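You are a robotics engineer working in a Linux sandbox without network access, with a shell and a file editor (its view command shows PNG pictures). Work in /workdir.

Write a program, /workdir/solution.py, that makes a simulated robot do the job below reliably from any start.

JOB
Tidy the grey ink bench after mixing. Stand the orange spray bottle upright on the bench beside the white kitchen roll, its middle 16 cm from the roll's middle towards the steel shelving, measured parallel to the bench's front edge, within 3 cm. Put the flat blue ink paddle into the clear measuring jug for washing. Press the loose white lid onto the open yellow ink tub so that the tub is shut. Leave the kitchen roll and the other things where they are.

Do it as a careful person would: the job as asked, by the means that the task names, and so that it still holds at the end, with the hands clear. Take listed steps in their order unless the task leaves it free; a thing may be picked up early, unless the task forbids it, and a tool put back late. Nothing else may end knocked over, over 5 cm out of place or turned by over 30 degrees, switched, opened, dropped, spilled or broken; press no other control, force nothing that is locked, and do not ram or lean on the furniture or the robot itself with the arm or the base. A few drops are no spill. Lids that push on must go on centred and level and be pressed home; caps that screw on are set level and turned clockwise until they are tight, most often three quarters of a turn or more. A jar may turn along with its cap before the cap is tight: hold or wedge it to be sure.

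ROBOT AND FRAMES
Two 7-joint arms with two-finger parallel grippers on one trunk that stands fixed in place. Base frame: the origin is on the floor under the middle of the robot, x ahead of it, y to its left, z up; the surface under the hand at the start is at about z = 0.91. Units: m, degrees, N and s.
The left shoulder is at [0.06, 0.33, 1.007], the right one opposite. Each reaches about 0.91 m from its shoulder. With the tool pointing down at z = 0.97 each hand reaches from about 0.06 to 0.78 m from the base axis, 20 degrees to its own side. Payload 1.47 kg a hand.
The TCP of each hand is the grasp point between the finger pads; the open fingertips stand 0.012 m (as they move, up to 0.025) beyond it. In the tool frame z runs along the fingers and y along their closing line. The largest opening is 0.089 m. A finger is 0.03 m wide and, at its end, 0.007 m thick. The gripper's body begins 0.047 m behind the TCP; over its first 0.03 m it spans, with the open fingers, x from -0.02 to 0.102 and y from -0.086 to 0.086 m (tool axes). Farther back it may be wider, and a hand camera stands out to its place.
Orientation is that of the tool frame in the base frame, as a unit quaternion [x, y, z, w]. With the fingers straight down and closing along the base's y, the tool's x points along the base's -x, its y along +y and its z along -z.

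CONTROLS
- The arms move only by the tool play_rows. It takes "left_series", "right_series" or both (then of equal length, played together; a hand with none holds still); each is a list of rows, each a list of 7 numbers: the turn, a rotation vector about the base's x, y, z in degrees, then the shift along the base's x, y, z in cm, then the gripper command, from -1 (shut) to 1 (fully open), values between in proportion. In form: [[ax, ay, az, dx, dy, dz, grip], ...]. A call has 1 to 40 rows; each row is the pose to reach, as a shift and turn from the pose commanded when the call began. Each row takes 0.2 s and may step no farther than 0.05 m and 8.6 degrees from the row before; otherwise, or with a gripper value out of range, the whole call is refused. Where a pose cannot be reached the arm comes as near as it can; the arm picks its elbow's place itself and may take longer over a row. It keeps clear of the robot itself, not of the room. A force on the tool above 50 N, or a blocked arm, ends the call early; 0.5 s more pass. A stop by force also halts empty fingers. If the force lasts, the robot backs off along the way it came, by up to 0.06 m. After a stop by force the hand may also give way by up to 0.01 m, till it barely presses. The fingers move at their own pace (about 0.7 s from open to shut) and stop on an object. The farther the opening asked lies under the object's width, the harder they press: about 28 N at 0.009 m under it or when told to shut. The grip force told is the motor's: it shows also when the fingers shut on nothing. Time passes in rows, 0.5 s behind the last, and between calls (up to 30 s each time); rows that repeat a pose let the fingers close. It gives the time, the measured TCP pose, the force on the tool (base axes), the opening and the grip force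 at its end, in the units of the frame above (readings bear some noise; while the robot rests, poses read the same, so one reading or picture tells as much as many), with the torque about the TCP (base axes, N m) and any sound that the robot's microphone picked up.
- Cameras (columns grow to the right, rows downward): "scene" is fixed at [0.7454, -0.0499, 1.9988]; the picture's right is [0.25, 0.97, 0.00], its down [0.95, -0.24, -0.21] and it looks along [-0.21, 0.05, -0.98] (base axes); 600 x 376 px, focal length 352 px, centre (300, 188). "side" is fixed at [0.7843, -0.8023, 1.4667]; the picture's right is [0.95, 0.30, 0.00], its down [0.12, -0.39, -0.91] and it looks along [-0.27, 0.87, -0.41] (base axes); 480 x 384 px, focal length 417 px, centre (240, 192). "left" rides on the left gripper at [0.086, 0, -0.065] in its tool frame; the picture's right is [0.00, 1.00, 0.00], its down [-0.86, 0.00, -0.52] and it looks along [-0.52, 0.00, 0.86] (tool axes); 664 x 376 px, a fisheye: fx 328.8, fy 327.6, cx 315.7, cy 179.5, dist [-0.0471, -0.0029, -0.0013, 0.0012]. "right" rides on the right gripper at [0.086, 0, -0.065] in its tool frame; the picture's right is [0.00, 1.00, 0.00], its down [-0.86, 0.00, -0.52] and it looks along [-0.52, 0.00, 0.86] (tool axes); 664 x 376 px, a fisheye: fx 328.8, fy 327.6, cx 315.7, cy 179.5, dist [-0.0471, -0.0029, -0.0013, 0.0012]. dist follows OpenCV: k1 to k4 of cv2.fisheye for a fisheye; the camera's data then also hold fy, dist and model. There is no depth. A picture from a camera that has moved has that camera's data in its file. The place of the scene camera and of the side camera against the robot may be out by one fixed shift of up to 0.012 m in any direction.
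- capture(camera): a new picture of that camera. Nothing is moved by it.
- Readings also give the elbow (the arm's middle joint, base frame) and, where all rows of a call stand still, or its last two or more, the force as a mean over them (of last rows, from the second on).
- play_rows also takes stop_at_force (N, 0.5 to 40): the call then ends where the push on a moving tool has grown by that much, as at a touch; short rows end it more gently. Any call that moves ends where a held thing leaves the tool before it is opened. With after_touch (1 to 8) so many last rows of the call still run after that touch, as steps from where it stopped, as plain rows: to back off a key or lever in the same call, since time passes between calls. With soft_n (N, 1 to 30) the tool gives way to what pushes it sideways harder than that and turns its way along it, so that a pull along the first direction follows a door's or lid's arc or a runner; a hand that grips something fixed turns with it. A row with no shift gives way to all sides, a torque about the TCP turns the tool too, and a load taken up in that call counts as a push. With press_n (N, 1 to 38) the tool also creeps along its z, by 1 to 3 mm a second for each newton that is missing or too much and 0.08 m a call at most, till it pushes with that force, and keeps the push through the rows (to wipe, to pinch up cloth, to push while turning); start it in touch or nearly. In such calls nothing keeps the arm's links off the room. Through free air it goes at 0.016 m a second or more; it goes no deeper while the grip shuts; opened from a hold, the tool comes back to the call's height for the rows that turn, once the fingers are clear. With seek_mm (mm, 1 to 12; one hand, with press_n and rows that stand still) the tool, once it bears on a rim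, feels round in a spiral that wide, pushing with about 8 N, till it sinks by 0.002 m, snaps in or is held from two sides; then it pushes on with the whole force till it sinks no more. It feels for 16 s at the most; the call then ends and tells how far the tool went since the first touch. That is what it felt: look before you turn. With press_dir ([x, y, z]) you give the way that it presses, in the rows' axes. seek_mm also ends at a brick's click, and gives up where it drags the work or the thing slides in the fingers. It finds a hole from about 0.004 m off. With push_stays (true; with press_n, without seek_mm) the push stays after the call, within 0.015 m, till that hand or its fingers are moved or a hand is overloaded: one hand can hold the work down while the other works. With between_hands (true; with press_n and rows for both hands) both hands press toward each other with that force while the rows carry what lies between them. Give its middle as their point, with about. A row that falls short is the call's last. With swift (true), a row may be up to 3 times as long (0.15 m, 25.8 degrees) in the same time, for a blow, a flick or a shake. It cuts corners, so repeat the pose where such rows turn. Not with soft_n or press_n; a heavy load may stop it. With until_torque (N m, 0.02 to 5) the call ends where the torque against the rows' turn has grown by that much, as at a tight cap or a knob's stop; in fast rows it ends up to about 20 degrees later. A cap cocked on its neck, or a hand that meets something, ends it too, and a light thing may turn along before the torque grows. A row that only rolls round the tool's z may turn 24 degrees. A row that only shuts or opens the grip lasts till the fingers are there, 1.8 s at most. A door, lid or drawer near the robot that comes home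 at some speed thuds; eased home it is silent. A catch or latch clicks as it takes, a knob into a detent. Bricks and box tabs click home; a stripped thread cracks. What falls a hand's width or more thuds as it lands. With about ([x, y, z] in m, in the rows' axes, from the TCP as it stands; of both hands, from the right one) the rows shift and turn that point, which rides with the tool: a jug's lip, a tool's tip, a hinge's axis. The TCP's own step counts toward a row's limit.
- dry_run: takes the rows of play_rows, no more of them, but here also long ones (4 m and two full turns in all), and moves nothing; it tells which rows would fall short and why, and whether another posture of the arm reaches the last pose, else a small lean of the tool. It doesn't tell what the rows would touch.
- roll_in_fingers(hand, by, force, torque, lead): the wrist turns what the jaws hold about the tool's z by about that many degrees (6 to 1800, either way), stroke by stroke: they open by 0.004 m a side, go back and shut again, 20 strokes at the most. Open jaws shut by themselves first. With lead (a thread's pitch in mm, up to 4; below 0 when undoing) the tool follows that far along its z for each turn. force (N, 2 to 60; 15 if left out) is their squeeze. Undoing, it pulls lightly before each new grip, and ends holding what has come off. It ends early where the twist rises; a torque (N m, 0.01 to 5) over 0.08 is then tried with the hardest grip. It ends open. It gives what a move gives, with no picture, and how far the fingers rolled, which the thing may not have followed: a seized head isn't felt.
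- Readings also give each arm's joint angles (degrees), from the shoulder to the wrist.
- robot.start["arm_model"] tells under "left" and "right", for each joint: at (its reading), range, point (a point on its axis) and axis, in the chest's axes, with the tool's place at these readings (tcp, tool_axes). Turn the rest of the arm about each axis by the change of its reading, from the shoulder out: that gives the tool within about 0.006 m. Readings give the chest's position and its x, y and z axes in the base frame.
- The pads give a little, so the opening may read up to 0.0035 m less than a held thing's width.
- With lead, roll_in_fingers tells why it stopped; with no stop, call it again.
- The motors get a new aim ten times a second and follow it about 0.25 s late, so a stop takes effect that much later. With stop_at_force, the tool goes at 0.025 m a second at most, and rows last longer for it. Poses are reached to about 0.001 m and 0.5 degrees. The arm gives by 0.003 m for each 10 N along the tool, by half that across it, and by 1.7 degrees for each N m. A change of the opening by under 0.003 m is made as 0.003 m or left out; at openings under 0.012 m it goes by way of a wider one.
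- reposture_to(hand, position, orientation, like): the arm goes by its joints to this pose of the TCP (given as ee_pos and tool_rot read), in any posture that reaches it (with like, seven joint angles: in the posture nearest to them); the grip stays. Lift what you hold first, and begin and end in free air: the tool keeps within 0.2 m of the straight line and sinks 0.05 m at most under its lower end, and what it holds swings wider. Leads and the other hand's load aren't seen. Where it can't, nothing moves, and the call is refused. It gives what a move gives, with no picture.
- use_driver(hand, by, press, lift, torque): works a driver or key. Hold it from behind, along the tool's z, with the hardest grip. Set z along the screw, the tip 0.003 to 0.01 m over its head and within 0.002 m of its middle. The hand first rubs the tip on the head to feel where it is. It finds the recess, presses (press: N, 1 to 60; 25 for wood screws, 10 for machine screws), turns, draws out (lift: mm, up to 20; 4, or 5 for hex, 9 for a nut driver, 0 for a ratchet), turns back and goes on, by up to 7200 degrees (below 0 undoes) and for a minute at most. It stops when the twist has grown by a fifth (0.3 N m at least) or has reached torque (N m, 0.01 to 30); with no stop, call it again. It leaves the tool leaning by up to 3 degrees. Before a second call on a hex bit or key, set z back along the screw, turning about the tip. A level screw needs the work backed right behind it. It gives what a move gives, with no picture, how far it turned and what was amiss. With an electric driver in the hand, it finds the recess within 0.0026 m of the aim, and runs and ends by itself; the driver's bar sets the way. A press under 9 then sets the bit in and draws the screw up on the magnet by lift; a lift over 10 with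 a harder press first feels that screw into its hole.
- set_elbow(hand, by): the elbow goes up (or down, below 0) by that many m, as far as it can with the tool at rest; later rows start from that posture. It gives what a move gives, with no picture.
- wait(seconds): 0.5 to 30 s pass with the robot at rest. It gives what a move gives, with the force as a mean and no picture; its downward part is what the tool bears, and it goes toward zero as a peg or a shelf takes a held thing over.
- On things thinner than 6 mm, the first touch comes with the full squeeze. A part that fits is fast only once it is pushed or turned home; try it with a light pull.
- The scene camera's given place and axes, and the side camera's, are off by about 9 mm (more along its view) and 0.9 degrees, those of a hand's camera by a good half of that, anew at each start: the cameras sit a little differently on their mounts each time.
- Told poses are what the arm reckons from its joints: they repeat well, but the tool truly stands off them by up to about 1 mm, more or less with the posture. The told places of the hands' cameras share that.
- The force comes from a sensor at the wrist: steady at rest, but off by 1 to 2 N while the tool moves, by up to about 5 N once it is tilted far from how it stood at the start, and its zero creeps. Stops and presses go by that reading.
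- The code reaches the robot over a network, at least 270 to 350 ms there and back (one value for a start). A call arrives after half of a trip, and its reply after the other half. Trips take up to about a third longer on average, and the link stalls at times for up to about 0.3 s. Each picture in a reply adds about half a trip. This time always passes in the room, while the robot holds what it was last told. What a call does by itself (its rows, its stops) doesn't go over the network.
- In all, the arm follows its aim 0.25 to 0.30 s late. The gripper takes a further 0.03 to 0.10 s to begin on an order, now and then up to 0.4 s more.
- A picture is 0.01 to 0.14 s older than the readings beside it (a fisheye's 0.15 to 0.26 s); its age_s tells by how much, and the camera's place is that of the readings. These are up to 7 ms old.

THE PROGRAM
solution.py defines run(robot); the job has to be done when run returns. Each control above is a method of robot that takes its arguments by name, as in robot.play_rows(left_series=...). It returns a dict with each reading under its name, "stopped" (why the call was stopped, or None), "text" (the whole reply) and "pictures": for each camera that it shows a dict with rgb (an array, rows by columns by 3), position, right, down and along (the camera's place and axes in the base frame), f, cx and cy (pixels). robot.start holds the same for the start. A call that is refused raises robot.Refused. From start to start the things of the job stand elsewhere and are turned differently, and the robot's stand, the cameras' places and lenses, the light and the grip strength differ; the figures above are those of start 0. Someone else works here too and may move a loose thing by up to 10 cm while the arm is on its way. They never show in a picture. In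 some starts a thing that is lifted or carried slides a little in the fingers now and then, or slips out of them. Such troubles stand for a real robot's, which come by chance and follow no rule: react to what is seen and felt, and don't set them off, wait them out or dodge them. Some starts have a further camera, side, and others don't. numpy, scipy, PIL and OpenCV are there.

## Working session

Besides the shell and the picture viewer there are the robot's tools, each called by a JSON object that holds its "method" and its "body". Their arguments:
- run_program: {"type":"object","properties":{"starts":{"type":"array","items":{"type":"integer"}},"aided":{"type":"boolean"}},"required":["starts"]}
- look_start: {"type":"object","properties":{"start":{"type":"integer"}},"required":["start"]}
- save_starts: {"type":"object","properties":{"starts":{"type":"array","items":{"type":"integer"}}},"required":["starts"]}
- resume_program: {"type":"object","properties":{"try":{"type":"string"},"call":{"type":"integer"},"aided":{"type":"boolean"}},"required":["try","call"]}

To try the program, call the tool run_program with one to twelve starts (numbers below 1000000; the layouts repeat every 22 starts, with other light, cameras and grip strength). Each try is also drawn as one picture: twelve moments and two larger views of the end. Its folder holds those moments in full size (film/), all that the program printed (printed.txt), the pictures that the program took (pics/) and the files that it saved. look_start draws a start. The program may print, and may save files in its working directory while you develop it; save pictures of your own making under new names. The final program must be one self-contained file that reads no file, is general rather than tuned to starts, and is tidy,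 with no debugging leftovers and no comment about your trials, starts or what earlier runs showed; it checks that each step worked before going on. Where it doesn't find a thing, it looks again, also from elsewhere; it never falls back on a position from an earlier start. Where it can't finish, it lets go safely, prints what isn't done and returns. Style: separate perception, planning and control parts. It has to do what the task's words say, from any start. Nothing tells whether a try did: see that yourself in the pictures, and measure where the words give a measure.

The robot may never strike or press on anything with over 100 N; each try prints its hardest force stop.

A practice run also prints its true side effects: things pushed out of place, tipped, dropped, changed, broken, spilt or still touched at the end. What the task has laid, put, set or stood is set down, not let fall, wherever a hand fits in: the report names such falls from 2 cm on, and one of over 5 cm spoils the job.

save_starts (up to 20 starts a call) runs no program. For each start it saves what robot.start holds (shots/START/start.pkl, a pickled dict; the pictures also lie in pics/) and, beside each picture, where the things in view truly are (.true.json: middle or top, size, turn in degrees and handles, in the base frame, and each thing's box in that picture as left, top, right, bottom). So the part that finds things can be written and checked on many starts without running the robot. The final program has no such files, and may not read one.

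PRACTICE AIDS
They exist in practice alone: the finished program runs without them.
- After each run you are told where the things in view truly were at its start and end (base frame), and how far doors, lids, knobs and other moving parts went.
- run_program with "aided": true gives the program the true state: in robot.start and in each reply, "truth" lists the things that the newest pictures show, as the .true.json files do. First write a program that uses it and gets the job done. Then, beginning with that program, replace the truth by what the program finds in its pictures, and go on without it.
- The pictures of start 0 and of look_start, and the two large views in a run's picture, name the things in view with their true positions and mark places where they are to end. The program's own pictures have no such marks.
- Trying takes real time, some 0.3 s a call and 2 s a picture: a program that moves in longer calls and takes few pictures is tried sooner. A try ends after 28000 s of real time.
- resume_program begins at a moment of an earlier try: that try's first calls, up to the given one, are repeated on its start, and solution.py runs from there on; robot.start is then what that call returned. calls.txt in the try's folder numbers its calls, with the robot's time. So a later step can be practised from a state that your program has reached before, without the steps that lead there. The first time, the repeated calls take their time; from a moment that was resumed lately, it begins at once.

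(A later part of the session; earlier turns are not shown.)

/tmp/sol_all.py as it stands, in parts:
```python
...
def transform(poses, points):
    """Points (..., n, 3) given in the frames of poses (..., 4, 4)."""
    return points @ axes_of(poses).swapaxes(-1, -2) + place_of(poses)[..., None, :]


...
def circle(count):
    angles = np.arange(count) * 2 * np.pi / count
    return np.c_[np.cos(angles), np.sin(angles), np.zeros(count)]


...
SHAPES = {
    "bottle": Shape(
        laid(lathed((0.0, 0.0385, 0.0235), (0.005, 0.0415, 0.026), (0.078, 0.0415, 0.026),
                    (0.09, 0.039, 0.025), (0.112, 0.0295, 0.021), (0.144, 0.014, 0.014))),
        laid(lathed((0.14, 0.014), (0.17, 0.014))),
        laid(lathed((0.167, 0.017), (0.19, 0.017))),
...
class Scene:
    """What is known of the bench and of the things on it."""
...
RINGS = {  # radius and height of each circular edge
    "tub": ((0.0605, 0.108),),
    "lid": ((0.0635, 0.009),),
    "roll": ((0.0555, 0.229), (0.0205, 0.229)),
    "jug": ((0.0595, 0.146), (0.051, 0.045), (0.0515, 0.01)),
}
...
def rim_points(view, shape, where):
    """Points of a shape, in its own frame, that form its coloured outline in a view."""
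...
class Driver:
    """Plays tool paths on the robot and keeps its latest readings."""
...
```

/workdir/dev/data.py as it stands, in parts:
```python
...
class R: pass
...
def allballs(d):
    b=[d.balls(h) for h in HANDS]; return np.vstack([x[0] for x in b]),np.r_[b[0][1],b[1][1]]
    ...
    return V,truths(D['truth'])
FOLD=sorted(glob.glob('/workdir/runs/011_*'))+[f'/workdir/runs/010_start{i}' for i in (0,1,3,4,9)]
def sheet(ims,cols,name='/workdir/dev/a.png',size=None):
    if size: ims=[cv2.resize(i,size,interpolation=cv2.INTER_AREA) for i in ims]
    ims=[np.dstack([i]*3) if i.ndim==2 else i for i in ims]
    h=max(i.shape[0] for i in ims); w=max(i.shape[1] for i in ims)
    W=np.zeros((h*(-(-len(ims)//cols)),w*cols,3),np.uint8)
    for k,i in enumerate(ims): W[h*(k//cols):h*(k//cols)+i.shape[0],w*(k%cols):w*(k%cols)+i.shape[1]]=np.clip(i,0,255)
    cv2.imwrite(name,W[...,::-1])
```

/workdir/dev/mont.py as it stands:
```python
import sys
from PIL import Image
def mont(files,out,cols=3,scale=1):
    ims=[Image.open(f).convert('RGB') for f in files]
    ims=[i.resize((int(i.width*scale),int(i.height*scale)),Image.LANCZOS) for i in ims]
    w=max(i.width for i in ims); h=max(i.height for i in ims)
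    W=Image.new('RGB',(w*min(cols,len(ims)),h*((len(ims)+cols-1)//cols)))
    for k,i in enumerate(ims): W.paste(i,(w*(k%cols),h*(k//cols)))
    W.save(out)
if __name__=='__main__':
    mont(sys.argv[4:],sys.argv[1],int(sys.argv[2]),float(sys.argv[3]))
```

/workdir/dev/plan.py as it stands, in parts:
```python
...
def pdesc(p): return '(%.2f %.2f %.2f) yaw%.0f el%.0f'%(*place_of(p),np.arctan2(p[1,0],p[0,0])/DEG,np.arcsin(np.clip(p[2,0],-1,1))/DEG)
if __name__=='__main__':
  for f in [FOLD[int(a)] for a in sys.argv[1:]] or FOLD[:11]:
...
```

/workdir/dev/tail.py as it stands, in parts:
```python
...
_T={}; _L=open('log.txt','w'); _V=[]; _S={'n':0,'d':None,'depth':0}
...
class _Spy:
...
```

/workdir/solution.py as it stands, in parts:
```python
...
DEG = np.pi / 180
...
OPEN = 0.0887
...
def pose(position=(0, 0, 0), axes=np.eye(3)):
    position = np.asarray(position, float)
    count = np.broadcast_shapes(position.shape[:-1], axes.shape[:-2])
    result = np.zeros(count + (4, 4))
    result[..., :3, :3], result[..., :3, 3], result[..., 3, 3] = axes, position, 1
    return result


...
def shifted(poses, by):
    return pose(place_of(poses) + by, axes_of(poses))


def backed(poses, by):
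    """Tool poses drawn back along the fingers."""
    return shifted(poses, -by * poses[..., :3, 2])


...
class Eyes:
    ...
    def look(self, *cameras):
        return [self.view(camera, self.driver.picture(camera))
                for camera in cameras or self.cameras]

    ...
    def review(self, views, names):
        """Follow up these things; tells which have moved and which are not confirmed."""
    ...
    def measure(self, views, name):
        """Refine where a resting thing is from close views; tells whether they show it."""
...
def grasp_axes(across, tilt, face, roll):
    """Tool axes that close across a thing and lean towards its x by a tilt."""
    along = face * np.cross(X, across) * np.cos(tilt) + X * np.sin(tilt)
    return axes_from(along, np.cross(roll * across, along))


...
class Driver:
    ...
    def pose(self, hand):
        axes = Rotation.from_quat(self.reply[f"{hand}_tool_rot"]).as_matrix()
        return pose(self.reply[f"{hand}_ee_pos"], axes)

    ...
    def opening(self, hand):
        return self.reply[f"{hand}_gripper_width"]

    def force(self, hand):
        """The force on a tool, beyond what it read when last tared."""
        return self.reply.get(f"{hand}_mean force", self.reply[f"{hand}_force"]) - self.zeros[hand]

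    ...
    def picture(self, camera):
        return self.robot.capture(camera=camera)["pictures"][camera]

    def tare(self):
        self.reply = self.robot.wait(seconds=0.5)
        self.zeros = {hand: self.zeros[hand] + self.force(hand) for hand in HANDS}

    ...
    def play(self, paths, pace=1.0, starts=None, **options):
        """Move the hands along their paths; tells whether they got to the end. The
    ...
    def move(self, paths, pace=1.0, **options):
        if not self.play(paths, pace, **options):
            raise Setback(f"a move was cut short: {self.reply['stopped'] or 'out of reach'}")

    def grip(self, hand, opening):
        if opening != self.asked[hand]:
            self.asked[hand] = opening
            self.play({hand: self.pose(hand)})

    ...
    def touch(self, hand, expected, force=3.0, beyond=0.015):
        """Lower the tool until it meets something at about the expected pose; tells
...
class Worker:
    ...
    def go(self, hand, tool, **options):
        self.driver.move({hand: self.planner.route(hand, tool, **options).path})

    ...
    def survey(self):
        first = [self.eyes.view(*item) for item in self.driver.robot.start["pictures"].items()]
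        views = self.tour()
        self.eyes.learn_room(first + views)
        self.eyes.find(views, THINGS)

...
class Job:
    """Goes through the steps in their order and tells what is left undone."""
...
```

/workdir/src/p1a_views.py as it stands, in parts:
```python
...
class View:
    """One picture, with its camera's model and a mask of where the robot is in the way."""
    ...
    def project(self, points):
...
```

```bash
cd /workdir && cut -c1-230 runs/012_start0/log.txt | head -110
```

```text
  0    0.0  tour 
 20   64.3  find -> bottle err[1.4, 0.9, 0.1](age0) paddle err[0.6, -0.2, 0.5](age0) brush err[-1.1, 0.2, -1.5](age3) tub err[0.8, 0.0, -0.5](age0) roll err[-0.8, 0.2, 0.0](age4) lid err[0.3, 0.0, -0.2](age3) jug err[0.7, 0.3, 0.0
 20   64.3  pick bottle
 20   64.3   plan -> right c23.1 (0.076 0.000 0.000) tilt35.0 cam+1 [5.7s]
 25   99.2   review -> ([brush], []) {bot: 0.77, pad: 0.88, bru: 0.91, tub: 0.73, rol: 0.79, lid: 0.87, jug: 0.4} [0.4s]
 25   99.2   relocate brush
 32  120.0    review -> ([brush], []) {bru: 0.74} [0.1s]
 32  120.0    measure -> brush True 0.71 (0.642 -0.008 0.894) yaw89 el11 err[-0.6, -1.3, -16.6](age0) [0.1s]
 33  125.6   pick SETBACK the brush is not where it was
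 33  125.6  pick bottle
 34  132.5   plan -> right c22.1 (0.076 0.000 0.000) tilt35.0 cam+1 [5.1s]
 39  144.3   review -> ([brush], []) {bot: 0.79, pad: 0.88, bru: 0.92, tub: 0.74, rol: 0.79, lid: 0.87, jug: 0.39} [0.4s]
 39  144.3   relocate brush
 46  164.3    review -> ([], []) {bru: 0.8} [0.1s]
 46  164.3    measure -> brush True 0.8 (0.641 -0.015 0.906) yaw92 el1 err[1.7, -0.8, -4.5](age0) [0.1s]
 47  169.2   pick SETBACK the brush is not where it was
 47  169.2  pick bottle
 48  176.4   plan -> right c22.8 (0.060 0.000 -0.008) tilt30.0 cam+1 [5.9s]
 53  190.5   review -> ([], []) {bot: 0.76, pad: 0.88, bru: 0.86, tub: 0.74, rol: 0.79, lid: 0.87, jug: 0.39} [0.4s]
 53  190.5   measure -> bottle True 0.75 (0.717 -0.024 0.942) yaw15 el-5 err[1.2, 0.1, 0.4](age0) [0.1s]
 55  196.2   measure -> bottle True 0.91 (0.712 -0.025 0.941) yaw15 el-5 err[-3.6, -2.1, -0.1](age0) [0.1s]
 58  201.2   grip -> right 0.0801 [0.0s]
 59  201.2   measure -> bottle True 0.75 (0.712 -0.025 0.941) yaw15 el-5 err[-4.5, -1.6, -0.1](age0) [0.1s]
 60  204.3  place 
 63  204.3   grasp_seen -> bottle (0.055 0.002 -0.010) tilt35.1 cam+1 was (0.060 -0.001 -0.009) tilt30.1 cam+1 cert 0.58 err[-0.0, 0.4, 0.7](age0) w0.0801 true tilt 101 [0.7s]
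 64  204.3      ! play_rows {'stopped': 'stopped in row 38 (right hand): the held thing left the tool; the commanded pose is now the measured one', 'heard': 'thud'}
 64  215.8   place SETBACK a move was cut short: stopped in row 38 (right hand): the held thing left the tool; the commanded pose is now the measured one
 64  215.8  pick bottle
 64  215.8   tour 
 84  276.7   find -> bottle err[-1.7, 0.4, -3.3](age0) paddle err[0.5, -0.3, 0.4](age0) brush err[1.9, -0.7, -2.0](age3) tub err[1.2, -0.1, -0.5](age0) roll err[-0.5, 0.2, 0.0](age4) lid err[0.4, 0.2, -0.2](age3) jug err[1.0, -0.1
 84  276.7   plan -> left c8.0 (0.076 0.000 -0.008) tilt-15.0 cam+1 [6.7s]
 89  299.9   review -> ([bottle], []) {bot: 0.72, pad: 0.77, bru: 0.85, tub: 0.79, rol: 0.68, lid: 0.9, jug: 0.38} [1.5s]
 89  299.9   relocate bottle
 96  325.3    review -> ([bottle], []) {bot: 0.87} [0.1s]
 96  325.3    measure -> bottle True 0.87 (0.380 0.279 0.940) yaw87 el-5 err[-0.6, 0.1, -2.0](age0) [0.1s]
 96  325.3   measure -> bottle True 0.71 (0.380 0.273 0.942) yaw87 el-5 err[-1.3, -5.0, 1.0](age0) [0.1s]
 98  329.1   measure -> bottle True 0.67 (0.379 0.271 0.942) yaw86 el-4 err[-0.6, -8.0, 1.2](age0) [0.0s]
101  334.5   grip -> left 0.0801 [0.0s]
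102  334.5   measure -> bottle False None (0.379 0.271 0.942) yaw86 el-4 err[-0.6, -8.0, 1.2](age0) [0.0s]
103  337.5  place 
106  337.5   grasp_seen -> bottle (0.072 -0.004 -0.009) tilt12.0 cam+1 was (0.076 -0.000 -0.008) tilt-15.2 cam+1 cert 0.66 err[-1.0, -4.9, 7.8](age0) w0.0801 true tilt 120 [0.1s]
112  352.0   review -> ([], []) {pad: 0.82, bru: 0.83, tub: 0.79, rol: 0.68, lid: 0.86, jug: 0.39} [0.3s]
112  352.0   grasp_seen -> bottle (0.061 -0.005 -0.018) tilt36.2 cam+1 was (0.072 -0.004 -0.009) tilt12.0 cam+1 cert 0.71 err[-1.2, 6.4, 1.2](age0) w0.0801 true tilt 117 [0.1s]
112  352.0   place SETBACK the bottle has shifted in the fingers
112  352.0  place 
115  352.0   grasp_seen -> bottle (0.060 0.002 -0.020) tilt36.6 cam+1 was (0.061 -0.005 -0.018) tilt36.2 cam+1 cert 0.8 err[-0.6, 5.5, 1.0](age0) w0.0801 true tilt 117 [0.1s]
121  371.9   review -> ([], []) {pad: 0.82, bru: 0.84, tub: 0.79, rol: 0.67, lid: 0.86, jug: 0.38} [0.3s]
121  371.9   grasp_seen -> bottle (0.047 -0.001 -0.022) tilt58.8 cam+1 was (0.060 0.002 -0.020) tilt36.6 cam+1 cert 0.83 err[-1.3, -2.9, 0.2](age0) w0.0801 true tilt 116 [0.1s]
121  371.9   place SETBACK the bottle has shifted in the fingers
121  371.9  place 
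124  371.9   grasp_seen -> bottle (0.046 0.001 -0.021) tilt60.0 cam+1 was (0.047 -0.001 -0.022) tilt58.8 cam+1 cert 0.82 err[-1.5, -2.1, -0.4](age0) w0.0801 true tilt 116 [0.1s]
129  381.7   review -> ([brush], []) {pad: 0.81, bru: 0.85, tub: 0.8, rol: 0.67, lid: 0.83, jug: 0.37} [0.3s]
129  381.7   relocate brush
136  401.8    review -> ([], []) {bru: 0.78} [0.1s]
136  401.8    measure -> brush True 0.75 (0.642 -0.014 0.908) yaw92 el-3 err[1.9, 2.2, -1.8](age0) [0.1s]
136  401.8   grasp_seen -> bottle (0.042 0.000 -0.019) tilt83.1 cam+1 was (0.046 0.001 -0.021) tilt60.0 cam+1 cert 0.97 err[0.7, -3.5, 3.5](age0) w0.0801 true tilt 117 [0.1s]
136  401.8   place SETBACK the bottle has shifted in the fingers
136  401.8  place 
139  401.8   grasp_seen -> bottle (0.040 0.002 -0.018) tilt84.8 cam+1 was (0.042 0.000 -0.019) tilt83.1 cam+1 cert 0.97 err[0.0, -2.9, 2.2](age0) w0.0801 true tilt 117 [0.1s]
140  401.8      ! play_rows {'stopped': 'stopped in row 19 (left hand): the held thing left the tool; the commanded pose is now the measured one', 'heard': 'thud'}
140  409.8   place SETBACK a move was cut short: stopped in row 19 (left hand): the held thing left the tool; the commanded pose is now the measured one
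140  409.8  pick bottle
140  409.8   tour 
160  468.7   find -> bottle err[-0.6, 0.5, -1.1](age0) paddle err[0.6, -0.3, 0.6](age0) brush err[1.8, -0.9, -1.9](age3) tub err[0.4, 0.2, -0.5](age0) roll err[-0.5, -0.1, 0.0](age4) lid err[0.0, -0.1, -0.2](age3) jug err[0.5, 0.1
160  468.7   plan -> left c8.6 (0.076 0.000 0.000) tilt-15.0 cam+1 [7.2s]
166  494.2   review -> ([], []) {bot: 0.66, pad: 0.85, bru: 0.88, tub: 0.79, rol: 0.68, lid: 0.79, jug: 0.35} [0.4s]
166  494.2   measure -> bottle True 0.66 (0.511 0.224 0.943) yaw88 el-6 err[-0.6, -1.9, -0.4](age0) [0.1s]
168  499.2   measure -> bottle True 0.71 (0.511 0.218 0.943) yaw88 el-6 err[-0.1, -8.5, -0.2](age0) [0.1s]
171  504.6   grip -> left 0.0801 [0.0s]
172  504.6   measure -> bottle False None (0.511 0.218 0.943) yaw88 el-6 err[-0.1, -8.5, -0.2](age0) [0.0s]
173  507.6  place 
176  507.6   grasp_seen -> bottle (0.065 0.002 -0.002) tilt-15.2 cam+1 was (0.076 0.001 -0.000) tilt-14.9 cam+1 cert 0.88 err[-2.9, 3.5, -3.6](age0) w0.0801 true tilt 95 [0.1s]
182  520.0   review -> ([], []) {pad: 0.78, bru: 0.85, tub: 0.8, rol: 0.63, lid: 0.83, jug: 0.37} [1.3s]
182  520.0   grasp_seen -> bottle (0.066 0.002 0.001) tilt-15.3 cam+1 was (0.065 0.002 -0.002) tilt-15.2 cam+1 cert 0.84 err[-2.4, 0.5, 2.7](age0) w0.0801 true tilt 1 [0.1s]
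182  520.0   lower (0.663 0.231 0.910) yaw-120 el90
185  527.5       ! play_rows {'stopped': "stopped in row 7 (left hand): the force on the tool changed by as much as was asked; the commanded pose now lies on the row's line, as far along as th"}
185  529.9    touch -> True dz 2.5 F[-2.2 -1.  -2.6] [13, 31, 23, 98, -86, 89, 127] [0.0s]
188  529.9    grasp_seen -> bottle (0.065 -0.001 0.004) tilt-15.3 cam+1 was (0.066 0.002 0.001) tilt-15.3 cam+1 cert 0.85 err[-1.1, -3.0, 4.2](age0) w0.0801 true tilt 0 [0.1s]
191  543.8  relocate bottle
198  561.4   review -> ([], []) {bot: 0.71} [0.1s]
198  561.4   measure -> bottle True 0.71 (0.664 0.233 0.910) yaw-128 el89 err[-1.2, -0.2, 0.5](age0) [0.1s]
198  561.4  pick paddle
198  561.4   plan -> right c10.7 (-0.089 0.000 0.025) tilt-20.0 cam-1 [4.7s]
204  577.5   review -> ([], []) {pad: 0.92, bru: 0.86, tub: 0.69, rol: 0.79, lid: 0.9, jug: 0.41, bot: 0.8} [0.4s]
204  577.5   measure -> paddle True 0.9 (0.363 0.080 0.916) yaw90 el-2 err[0.1, 0.5, 0.4](age0) [0.0s]
206  582.5   measure -> paddle True 1.0 (0.363 0.081 0.916) yaw90 el-1 err[-0.4, 1.0, 0.1](age0) [0.0s]
209  587.4   grip -> right 0.0000 [0.0s]
211  593.0   pick SETBACK the fingers did not close on the paddle as they should
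211  593.0  pick paddle
212  600.5   plan -> right c11.5 (-0.089 0.000 0.025) tilt-20.0 cam-1 [4.8s]
217  613.4   review -> ([paddle], []) {pad: 0.96, bru: 0.86, tub: 0.71, rol: 0.79, lid: 0.9, jug: 0.41, bot: 0.82} [0.4s]
217  613.4   relocate paddle
224  635.8    review -> ([], []) {pad: 0.96} [0.1s]
224  635.8    measure -> paddle True 0.96 (0.385 0.125 0.915) yaw91 el-1 err[-0.1, 0.9, -0.8](age0) [0.0s]
225  640.7   pick SETBACK the paddle is not where it was
225  640.7  pick paddle
226  648.2   plan -> right c12.2 (-0.093 0.000 0.025) tilt25.0 cam+1 [5.2s]
231  659.3   review -> ([], []) {pad: 0.96, bru: 0.78, tub: 0.66, rol: 0.79, lid: 0.93, jug: 0.42, bot: 0.78} [0.4s]
231  659.3   measure -> paddle True 0.97 (0.386 0.125 0.915) yaw91 el-1 err[0.9, 0.9, -0.5](age0) [0.0s]
233  664.4   measure -> paddle True 1.0 (0.386 0.125 0.915) yaw91 el-1 err[1.4, 1.5, -0.6](age0) [0.0s]
236  669.2   grip -> right 0.0224 [0.0s]
237  669.2   measure -> paddle True 1.0 (0.387 0.126 0.915) yaw92 el-1 err[1.5, 1.3, -0.7](age0) [0.0s]
238  672.1  place 
241  672.1   grasp_seen -> paddle (-0.092 0.002 0.027) tilt24.6 cam+1 was (-0.094 0.002 0.026) tilt24.8 cam+1 cert 0.98 err[0.9, 0.6, -1.3](age0) w0.0224 true tilt 0 [0.1s]
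247  684.9   review -> ([], []) {bru: 0.89, tub: 0.74, rol: 0.79, lid: 0.86, jug: 0.33, bot: 0.7} [0.3s]
247  684.9   grasp_seen -> paddle (-0.097 0.001 0.024) tilt28.1 cam+1 was (-0.092 0.002 0.027) tilt24.6 cam+1 cert 0.93 err[1.3, 0.5, 0.2](age0) w0.0219 true tilt 119 [0.1s]
247  684.9   lower (0.711 -0.220 1.028) yaw-45 el-63
250  698.8    touch -> False dz -2.5 F[0.5 1.2 1.1] [46, 19, -11, 104, -92, 78, -56] [0.0s]
253  698.8    grasp_seen -> paddle (-0.099 0.002 0.026) tilt27.0 cam+1 was (-0.097 0.001 0.024) tilt28.1 cam+1 cert 0.86 err[1.7, -0.2, -2.7](age0) w0.0219 true tilt 115 [0.1s]
256  713.7  relocate paddle
```

```bash
cd /workdir && cut -c1-230 runs/012_start1/log.txt | head -70
```

```text
  0    0.0  tour 
 20   64.1  find -> bottle err[0.8, 1.4, 0.4](age0) paddle err[0.3, -0.4, -1.5](age0) brush err[-2.6, 1.9, -1.3](age8) tub err[1.4, 0.5, -0.5](age0) roll err[-1.0, -0.8, 0.0](age4) lid err[-0.1, -0.8, -0.2](age3) jug err[0.6, 1.6,
 20   64.1  pick bottle
 20   64.1   plan -> left c24.8 (0.076 0.000 0.000) tilt30.0 cam+1 [4.5s]
 25   95.5   review -> ([brush], []) {bot: 0.72, pad: 0.97, bru: 0.77, tub: 0.8, rol: 0.8, lid: 0.84, jug: 0.43} [0.4s]
 25   95.5   relocate brush
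 32  115.8    review -> ([brush], []) {bru: 0.76} [0.1s]
 32  115.8    measure -> brush True 0.78 (0.706 0.108 0.906) yaw87 el-3 err[1.2, 0.5, -4.6](age0) [0.0s]
 32  115.8   measure -> bottle True 0.7 (0.753 0.137 0.941) yaw2 el-4 err[-1.4, -0.5, 0.3](age0) [0.1s]
 34  119.3   measure -> bottle True 0.91 (0.748 0.137 0.940) yaw1 el-4 err[-7.0, -1.2, -0.3](age0) [0.0s]
 37  124.8   grip -> left 0.0795 [0.0s]
 38  124.8   measure -> bottle True 0.76 (0.747 0.137 0.940) yaw1 el-4 err[-7.4, -1.7, -0.3](age0) [0.0s]
 39  124.8      ! play_rows {'stopped': 'stopped in row 6 (left hand): the held thing left the tool; the commanded pose is now the measured one'}
 39  127.6  place 
 42  127.6   place SETBACK what was held has slipped out of the fingers
 42  127.6  pick bottle
 42  127.6   tour 
 62  188.4   find -> bottle err[1.2, 1.1, 0.0](age0) paddle err[0.3, -0.5, -1.5](age0) brush err[-2.3, 1.9, -2.2](age8) tub err[1.2, 0.5, -0.5](age0) roll err[-1.1, -0.8, 0.0](age4) lid err[-0.1, -0.6, -0.2](age3) jug err[0.3, 1.4
 62  188.4   plan -> left c24.7 (0.076 0.000 -0.008) tilt35.0 cam+1 [5.7s]
 68  213.7   review -> ([], []) {bot: 0.75, pad: 0.94, bru: 0.8, tub: 0.81, rol: 0.79, lid: 0.84, jug: 0.42} [0.5s]
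 68  213.7   measure -> bottle True 0.7 (0.751 0.132 0.941) yaw4 el-5 err[-1.6, -0.8, -0.0](age0) [0.1s]
 70  218.8   measure -> bottle True 0.92 (0.747 0.132 0.940) yaw3 el-5 err[-5.9, -1.8, -1.4](age0) [0.1s]
 73  224.0   grip -> left 0.0795 [0.0s]
 74  224.0   measure -> bottle True 0.78 (0.747 0.131 0.940) yaw3 el-5 err[-7.0, -1.5, -1.3](age0) [0.0s]
 75  224.0      ! play_rows {'stopped': 'stopped in row 8 (left hand): the held thing left the tool; the commanded pose is now the measured one'}
 75  227.0  place 
 78  227.0   place SETBACK what was held has slipped out of the fingers
 78  227.0  pick bottle
 78  227.0   tour 
 98  288.2   find -> bottle err[1.1, 0.8, -0.2](age0) paddle err[0.5, -0.2, -1.2](age0) brush err[-2.7, 1.8, -1.8](age8) tub err[1.5, 0.9, -0.5](age0) roll err[-1.0, -1.1, 0.0](age4) lid err[0.0, -0.8, -0.2](age3) jug err[0.3, 1.1
 98  288.2   plan -> left c27.4 (0.076 0.000 -0.008) tilt35.0 cam+1 [4.6s]
104  312.6   review -> ([brush], []) {bot: 0.72, pad: 0.97, bru: 0.78, tub: 0.82, rol: 0.8, lid: 0.84, jug: 0.41} [0.4s]
104  312.6   relocate brush
111  334.0    review -> ([brush], []) {bru: 0.78} [0.1s]
111  334.0    measure -> brush True 0.79 (0.704 0.109 0.905) yaw86 el-5 err[0.0, 2.2, -5.0](age0) [0.1s]
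111  334.0   measure -> bottle True 0.72 (0.745 0.120 0.941) yaw5 el-5 err[-2.2, -0.9, -0.1](age0) [0.1s]
113  337.7   measure -> bottle True 0.92 (0.742 0.120 0.938) yaw5 el-5 err[-5.4, -2.3, -2.2](age0) [0.0s]
116  343.0   grip -> left 0.0795 [0.0s]
117  343.0   measure -> bottle True 0.77 (0.743 0.118 0.938) yaw5 el-5 err[-6.0, -2.2, -2.3](age0) [0.1s]
118  343.0      ! play_rows {'stopped': 'stopped in row 7 (left hand): the held thing left the tool; the commanded pose is now the measured one'}
118  345.9  place 
121  345.9   place SETBACK what was held has slipped out of the fingers
121  345.9  pick bottle
121  345.9   tour 
141  406.8   find -> bottle err[0.4, 1.6, 0.2](age0) paddle err[0.4, -0.4, -1.2](age0) brush err[-2.7, 2.1, -1.3](age8) tub err[1.5, 0.5, -0.5](age0) roll err[-0.8, -1.0, 0.0](age4) lid err[0.2, -0.6, -0.2](age3) jug err[1.0, 1.5,
141  406.8   plan -> left c27.2 (0.076 0.000 0.000) tilt35.0 cam+1 [4.3s]
147  429.9   review -> ([], []) {bot: 0.76, pad: 0.95, bru: 0.76, tub: 0.81, rol: 0.8, lid: 0.84, jug: 0.41} [0.4s]
147  429.9   measure -> bottle True 0.74 (0.752 0.087 0.941) yaw13 el-4 err[-1.8, -0.4, 0.0](age0) [0.1s]
149  435.0   measure -> bottle True 0.93 (0.748 0.086 0.940) yaw13 el-4 err[-5.8, -2.1, -0.4](age0) [0.0s]
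152  440.4   grip -> left 0.0795 [0.0s]
153  440.4   measure -> bottle True 0.82 (0.748 0.086 0.940) yaw12 el-4 err[-6.4, -2.5, -1.6](age0) [0.0s]
154  444.3  place 
157  444.3   grasp_seen -> bottle (0.069 -0.004 0.000) tilt38.3 cam+1 was (0.076 -0.001 -0.000) tilt35.0 cam+1 cert 0.41 err[0.7, -2.5, -2.8](age0) w0.0795 true tilt 95 [0.5s]
162  454.6   review -> ([brush], []) {pad: 0.95, bru: 0.85, tub: 0.81, rol: 0.81, lid: 0.85, jug: 0.41} [0.3s]
162  454.6   relocate brush
169  476.4    review -> ([], []) {bru: 0.81} [0.1s]
169  476.4    measure -> brush True 0.66 (0.704 0.111 0.906) yaw96 el-1 err[2.3, 2.2, -3.8](age0) [0.1s]
169  476.4  Traceback (most recent call last):
  File "solution.py", line 1746, in place
    self.regard(self.worker.confirm(NEEDED_FOR[name]))
                ~~~~~~~~~~~~~~~~~~~^^^^^^^^^^^^^^^^^^
  File "solution.py", line 1668, in confirm
    raise Setback(f"the {name} is not where it was")
<run_path>.Setback: the brush is not where it was

During handling of the above exception, another exception occurred:

Traceback (most recent call last):
  File "solution.py", line 2025, in run
    try: job.run()
```

```bash
cd /workdir && cut -c1-200 runs/012_start0/log.txt | sed -n 111,140p; ls runs/012_start1/pics | grep png | sed -n 20,34p | tr '\n' ' '; ls -la --time-style=full-iso runs/012_start0/pics/000_left.png runs/012_start0/dev.pkl runs/012_start1/dev.pkl; head -45 runs/012_start1/calls.txt | tail -12 | cut -c1-200
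```

```text
263  731.5   review -> ([paddle], []) {pad: 0.82} [0.1s]
263  731.5   measure -> paddle True 0.82 (0.713 -0.225 1.019) yaw-43 el-59 err[-0.2, -1.1, -1.3](age0) [0.1s]
263  731.5  clamp -> (0.478 0.070 0.910) yaw105 el0 (0.391 -0.145 0.910) yaw90 el0 [0.2s]
263  731.5  bring 
271  750.4   review -> ([brush], []) {bru: 0.8, tub: 0.76, rol: 0.67, lid: 0.9, jug: 0.35, bot: 0.88, pad: 0.76} [1.3s]
271  750.4   relocate brush
273  750.4    review -> ([], []) {bru: 0.82} [0.1s]
273  750.4    measure -> brush True 0.8 (0.643 -0.015 0.909) yaw92 el-3 err[2.3, 1.4, -1.0](age0) [0.0s]
275  758.1   bring SETBACK the brush is not where it was
277  771.9  clamp -> (0.478 0.070 0.910) yaw105 el0 (0.391 -0.145 0.910) yaw90 el0 [0.3s]
277  771.9  bring 
283  788.3   review -> ([], []) {bru: 0.76, tub: 0.77, rol: 0.67, lid: 0.9, jug: 0.35, bot: 0.88, pad: 0.76} [1.6s]
283  788.3   measure -> lid True 0.9 (0.478 0.070 0.910) yaw0 el0 err[-0.1, -0.4, -0.2](age0) [0.0s]
288  802.3   carry -> (0.478 0.069 0.910) yaw105 el0 r0.0753 sq2.5 dz-0.6 Fz -0.2 -0.3 [0.0s]
289  803.4   carry -> (0.478 0.070 0.910) yaw105 el0 r0.0750 sq4.7 dz-0.5 Fz -0.2 -0.1 [0.0s]
290  804.5   carry -> (0.478 0.069 0.910) yaw105 el0 r0.0750 sq6.2 dz0.0 Fz -0.6 0.6 [0.0s]
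291  805.5   carry -> (0.477 0.069 0.910) yaw105 el0 r0.0752 sq7.8 dz0.0 Fz -0.3 -0.1 [0.0s]
293  808.8   bring SETBACK the hands did not close on the lid
295  824.6  clamp -> (0.478 0.070 0.910) yaw105 el0 (0.391 -0.145 0.910) yaw90 el0 [0.2s]
295  824.6  bring 
301  841.1   review -> ([], []) {bru: 0.76, tub: 0.76, rol: 0.67, lid: 0.9, jug: 0.35, bot: 0.88, pad: 0.76} [1.3s]
301  841.1   measure -> lid True 0.9 (0.476 0.069 0.910) yaw0 el0 err[0.5, -0.6, -0.2](age0) [0.0s]
306  854.6   carry -> (0.477 0.069 0.910) yaw105 el0 r0.0750 sq2.8 dz-0.3 Fz 0.8 0.2 [0.0s]
307  855.8   carry -> (0.477 0.069 0.910) yaw105 el0 r0.0749 sq4.4 dz0.1 Fz -0.3 1.3 [0.0s]
308  856.9   carry -> (0.477 0.070 0.910) yaw105 el0 r0.0749 sq6.8 dz0.3 Fz -0.3 1.8 [0.0s]
309  858.2   carry -> (0.477 0.069 0.910) yaw105 el0 r0.0749 sq7.8 dz-0.4 Fz 1.1 1.3 [0.0s]
311  861.6   bring SETBACK the hands did not close on the lid
313  877.1  clamp -> (0.476 0.069 0.910) yaw105 el0 (0.391 -0.145 0.910) yaw90 el0 [0.2s]
313  877.1  bring 
319  893.2   review -> ([], []) {bru: 0.8, tub: 0.77, rol: 0.66, lid: 0.91, jug: 0.35, bot: 0.88, pad: 0.76} [1.1s]
042_right.png 045_scene.png 046_side.png 048_left.png 050_left.png 053_left.png 055_left.png 056_scene.png 057_side.png 061_left.png 062_right.png 066_left.png 067_right.png 071_left.png 072_right.png -rw-r--r-- 1 agent agent 291873 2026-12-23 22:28:25.172097405 +0000 runs/012_start0/dev.pkl
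-rw-r--r-- 1 agent agent 333502 1970-01-01 00:00:00.000000000 +0000 runs/012_start0/pics/000_left.png
-rw-r--r-- 1 agent agent 167425 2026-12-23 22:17:30.616069797 +0000 runs/012_start1/dev.pkl
34 119.8 s capture
35 122.2 s play_rows
36 122.6 s capture
37 124.8 s play_rows
38 125.2 s capture
39 127.6 s play_rows
40 128.0 s capture
41 128.5 s capture
42 129.1 s capture
43 134.7 s play_rows
44 140.1 s play_rows
45 140.5 s capture
```

```bash
cd /workdir && P=runs/012_start1/pics; Q=runs/012_start0/pics; python dev/mont.py dev/a.png 2 1 $P/034_left.png $P/038_left.png $P/040_left.png $P/042_side.png $Q/104_left.png $Q/106_side.png $Q/174_left.png $Q/176_side.png
```

```text
Traceback (most recent call last):
  File "/workdir/dev/mont.py", line 11, in <module>
    mont(sys.argv[4:],sys.argv[1],int(sys.argv[2]),float(sys.argv[3]))
    ~~~~^^^^^^^^^^^^^^^^^^^^^^^^^^^^^^^^^^^^^^^^^^^^^^^^^^^^^^^^^^^^^^
  File "/workdir/dev/mont.py", line 4, in mont
    ims=[Image.open(f).convert('RGB') for f in files]
         ~~~~~~~~~~^^^
FileNotFoundError: [Errno 2] No such file or directory: 'runs/012_start1/pics/034_left.png'
```

```bash
cd /workdir && cat > dev/runlib.py <<'EOF'
from data import *
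class Run:
    def __init__(s,name):
        s.f='/workdir/runs/'+name; s.D=pickle.load(open(s.f+'/dev.pkl','rb')); s.V=s.D['views']
        files=[p for p in sorted(glob.glob(s.f+'/pics/*.png'),key=lambda p:int(os.path.basename(p).split('_')[0])) if not os.path.basename(p).startswith('000')]
        k=0
        for v in s.V:
            if v['n']==0: v['file']=s.f+'/pics/000_%s.png'%v['camera']
            else: v['file']=files[k]; k+=1; assert v['camera'] in v['file']
        r=R(); r.start=dict(s.D['start'],pictures={v['camera']:None for v in s.V}); s.d=Driver(r); s.sc=Scene(); s.sc.front,s.sc.wall,s.sc.end=s.D['room']
    def at(s,*ns): return [v for v in s.V if v['n'] in ns]
    def view(s,v):
        s.d.reply=v['reply']; p=dict(v['picture'],rgb=cv2.imread(v['file'])[...,::-1])
        w=View(v['camera'],p,allballs(s.d),s.D['mounts'].get(v['camera'],np.eye(4))); w.rec=v; w.n=v['n']; return w
    def views(s,*ns): return [s.view(v) for v in s.at(*ns)]
def draw(v,name,W,col=(0,255,0),im=None):
    im=v.rgb.copy() if im is None else im
    if name in RINGS: pts=np.vstack([circle(60)*r+h*Z for r,h in RINGS[name]])
    else: pts=rim_points(v,SHAPES[name],W)
    if len(pts):
        for p in v.project(transform(W,pts)): cv2.circle(im,(int(round(p[0])),int(round(p[1]))),1,col,-1)
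    return im
if __name__=='__main__':
    ims=[]
    for a in sys.argv[2:]:
        r,ns=a.split(':'); r=Run(r)
        for v in r.at(*map(int,ns.split(','))):
            im=cv2.imread(v['file'])[...,::-1].copy(); cv2.putText(im,'%d %s'%(v['n'],v['camera']),(5,15),0,0.5,(255,255,0),1); ims.append(im)
    sheet(ims,int(sys.argv[1]))
EOF
cd dev && python runlib.py 3 012_start1:34,36,38,42,157 012_start0:104,106,174,176 && echo ok
```

```text
ok
```

View /workdir/dev/a.png

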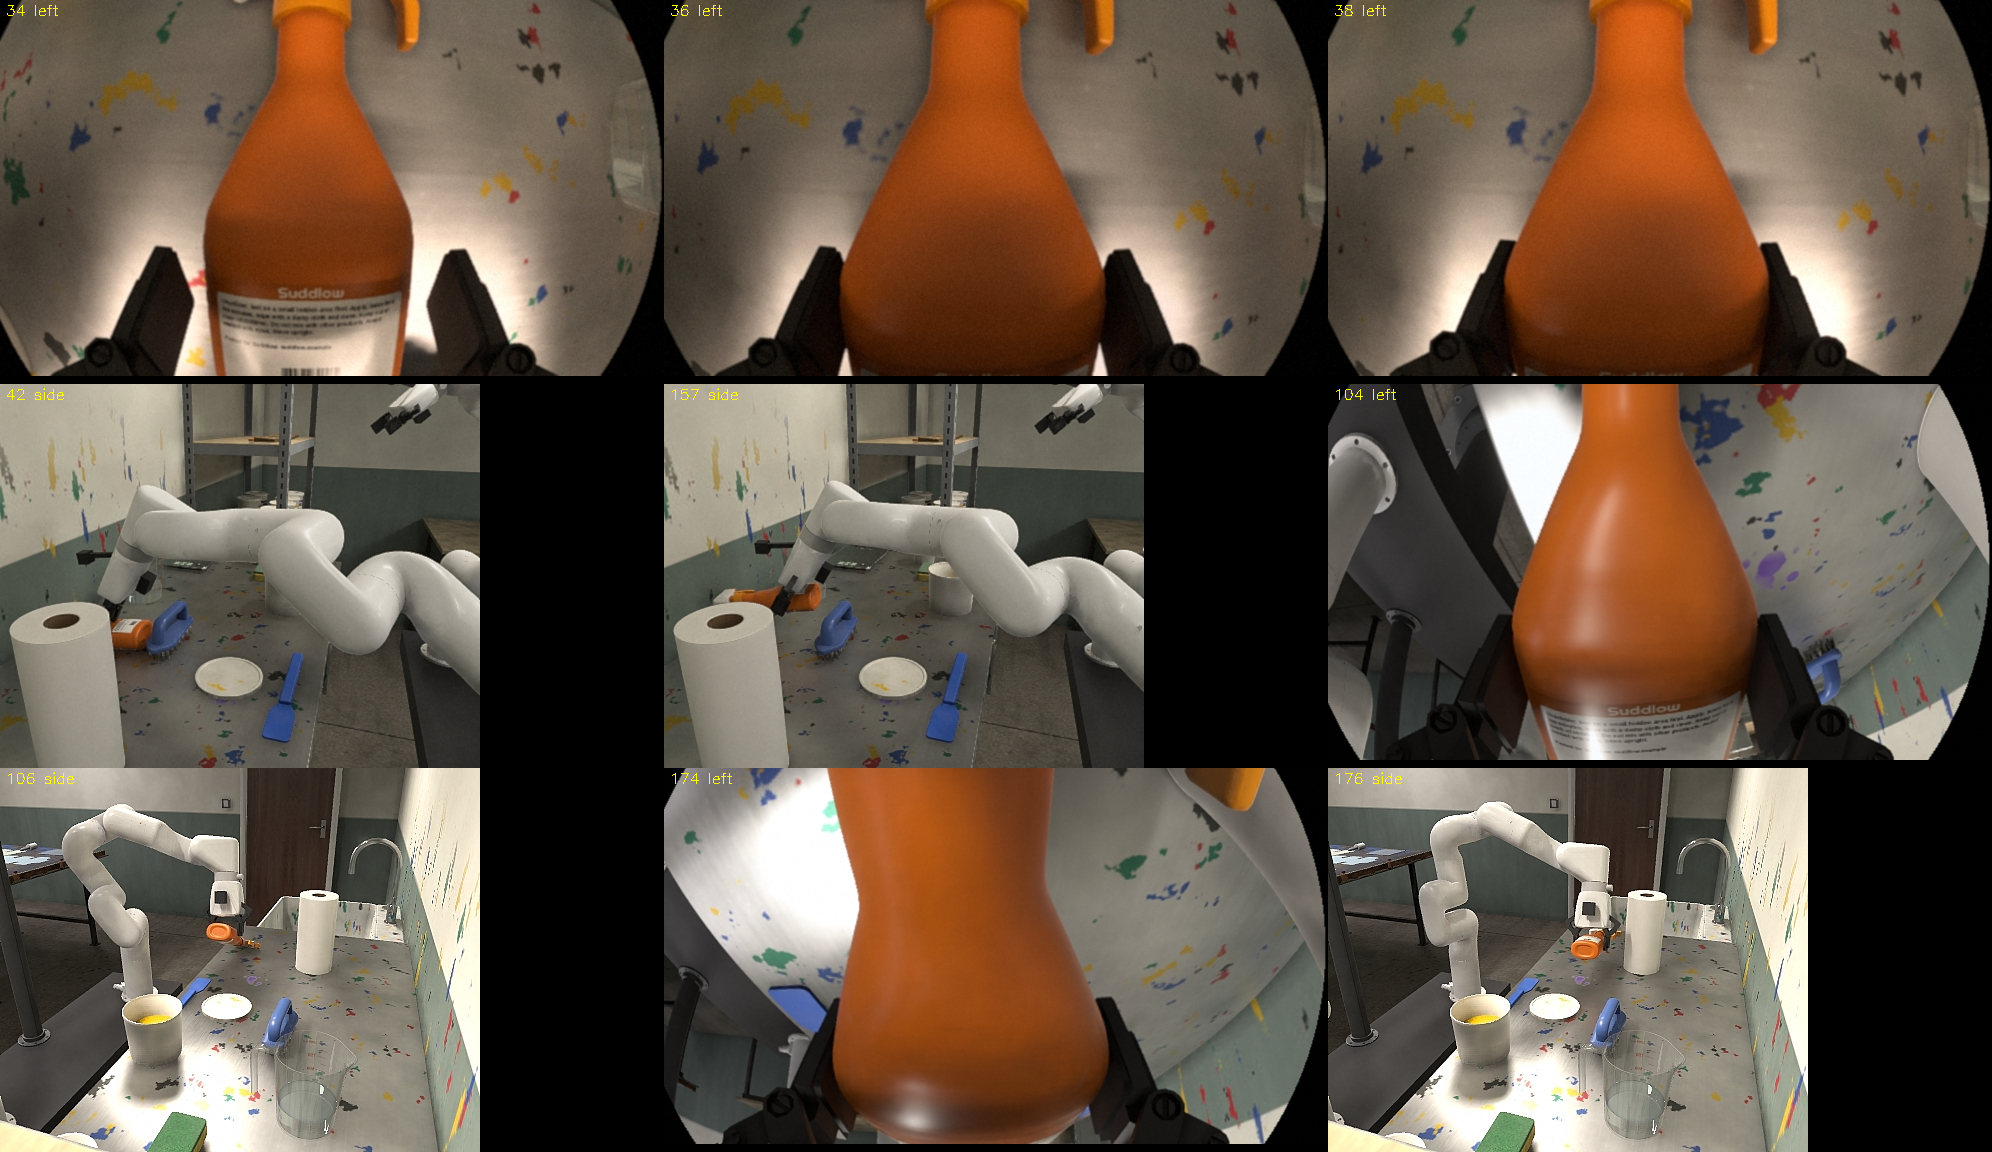

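```bash
cd /workdir && cat > dev/e10.py <<'EOF'

def run(robot):
    job=Job(_Spy(robot)); w=job.worker; d=_S['d']=w.driver; e=w.eyes; T=w.things
    w.survey(); h='left'
    def grasp(x,depth,tilt):
        B=T['bottle']; face=-np.sign(B[2,2])
        c=[pose(x*X+face*depth*Z,grasp_axes(Y,tilt*DEG,f,r)) for f in(-1,1) for r in(-1,1)]
        return [g for g in c if (B@g)[2,2]<0 and g[0,0]>0][0]
    w.go(h,backed(T['bottle']@grasp(.06,0,15),0.08))
    for x,depth,tilt in [(.06,.006,15),(.06,0,15),(.06,-.008,15),(.076,.006,15),(.076,0,15),(.076,-.008,15),(.045,.006,15),(.045,0,15),(.088,.006,15),(.088,0,15),(.06,.004,35),(.06,0,35),(.07,.004,35),(.082,.004,35),(.06,.009,5),(.07,.009,5)]:
        try:
            v=e.look(h,*e.fixed); e.review(v,['bottle']); e.measure(v,'bottle')
            g=grasp(x,depth,tilt); P=T['bottle']@g
            d.move({h:backed(P,0.06)},0.6); d.move({h:P},0.15,stop_at_force=8); d.tare(); t0=np.array(d.reply[h+'_ft_torque'])
            d.grip(h,0); f0=d.force(h); w0=d.opening(h); ff=d.reply[h+'_finger_force']
            ok=d.play({h:shifted(P,0.06*Z)},0.25); d.reply=robot.wait(seconds=1); F=d.force(h); tq=np.array(d.reply[h+'_ft_torque'])-t0
            d.picture('scene'); a=_T['bottle']; w1=d.opening(h)
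            Q=d.pose(h); ok2=ok and d.play({h:np.array([shifted(Q,0.03*k*Z) for k in(1,0,1,0,1,0)])},1.0)
            d.picture('scene'); b=_T['bottle']
            print('x%.3f d%+.3f t%d'%(x,depth,tilt),'w %.4f %.4f %.4f ff %.0f'%(w0,w1,d.opening(h),ff),ok,ok2,'tilt',a[2],b[2],'z %.3f %.3f'%(a[0][2],b[0][2]),'F0',f0.round(1),'F',F.round(1),'tq',tq.round(2))
            if ok2: d.touch(h,P,beyond=0.002)
            d.grip(h,OPEN); d.move({h:backed(P,0.08)},0.4)
        except Setback as s:
            print(x,depth,tilt,s); d.grip(h,OPEN); d.play({h:shifted(d.pose(h),0.06*Z)},0.4)
EOF
cat src/p*.py dev/tail.py dev/e10.py > solution.py
```

```text
(no output)
```

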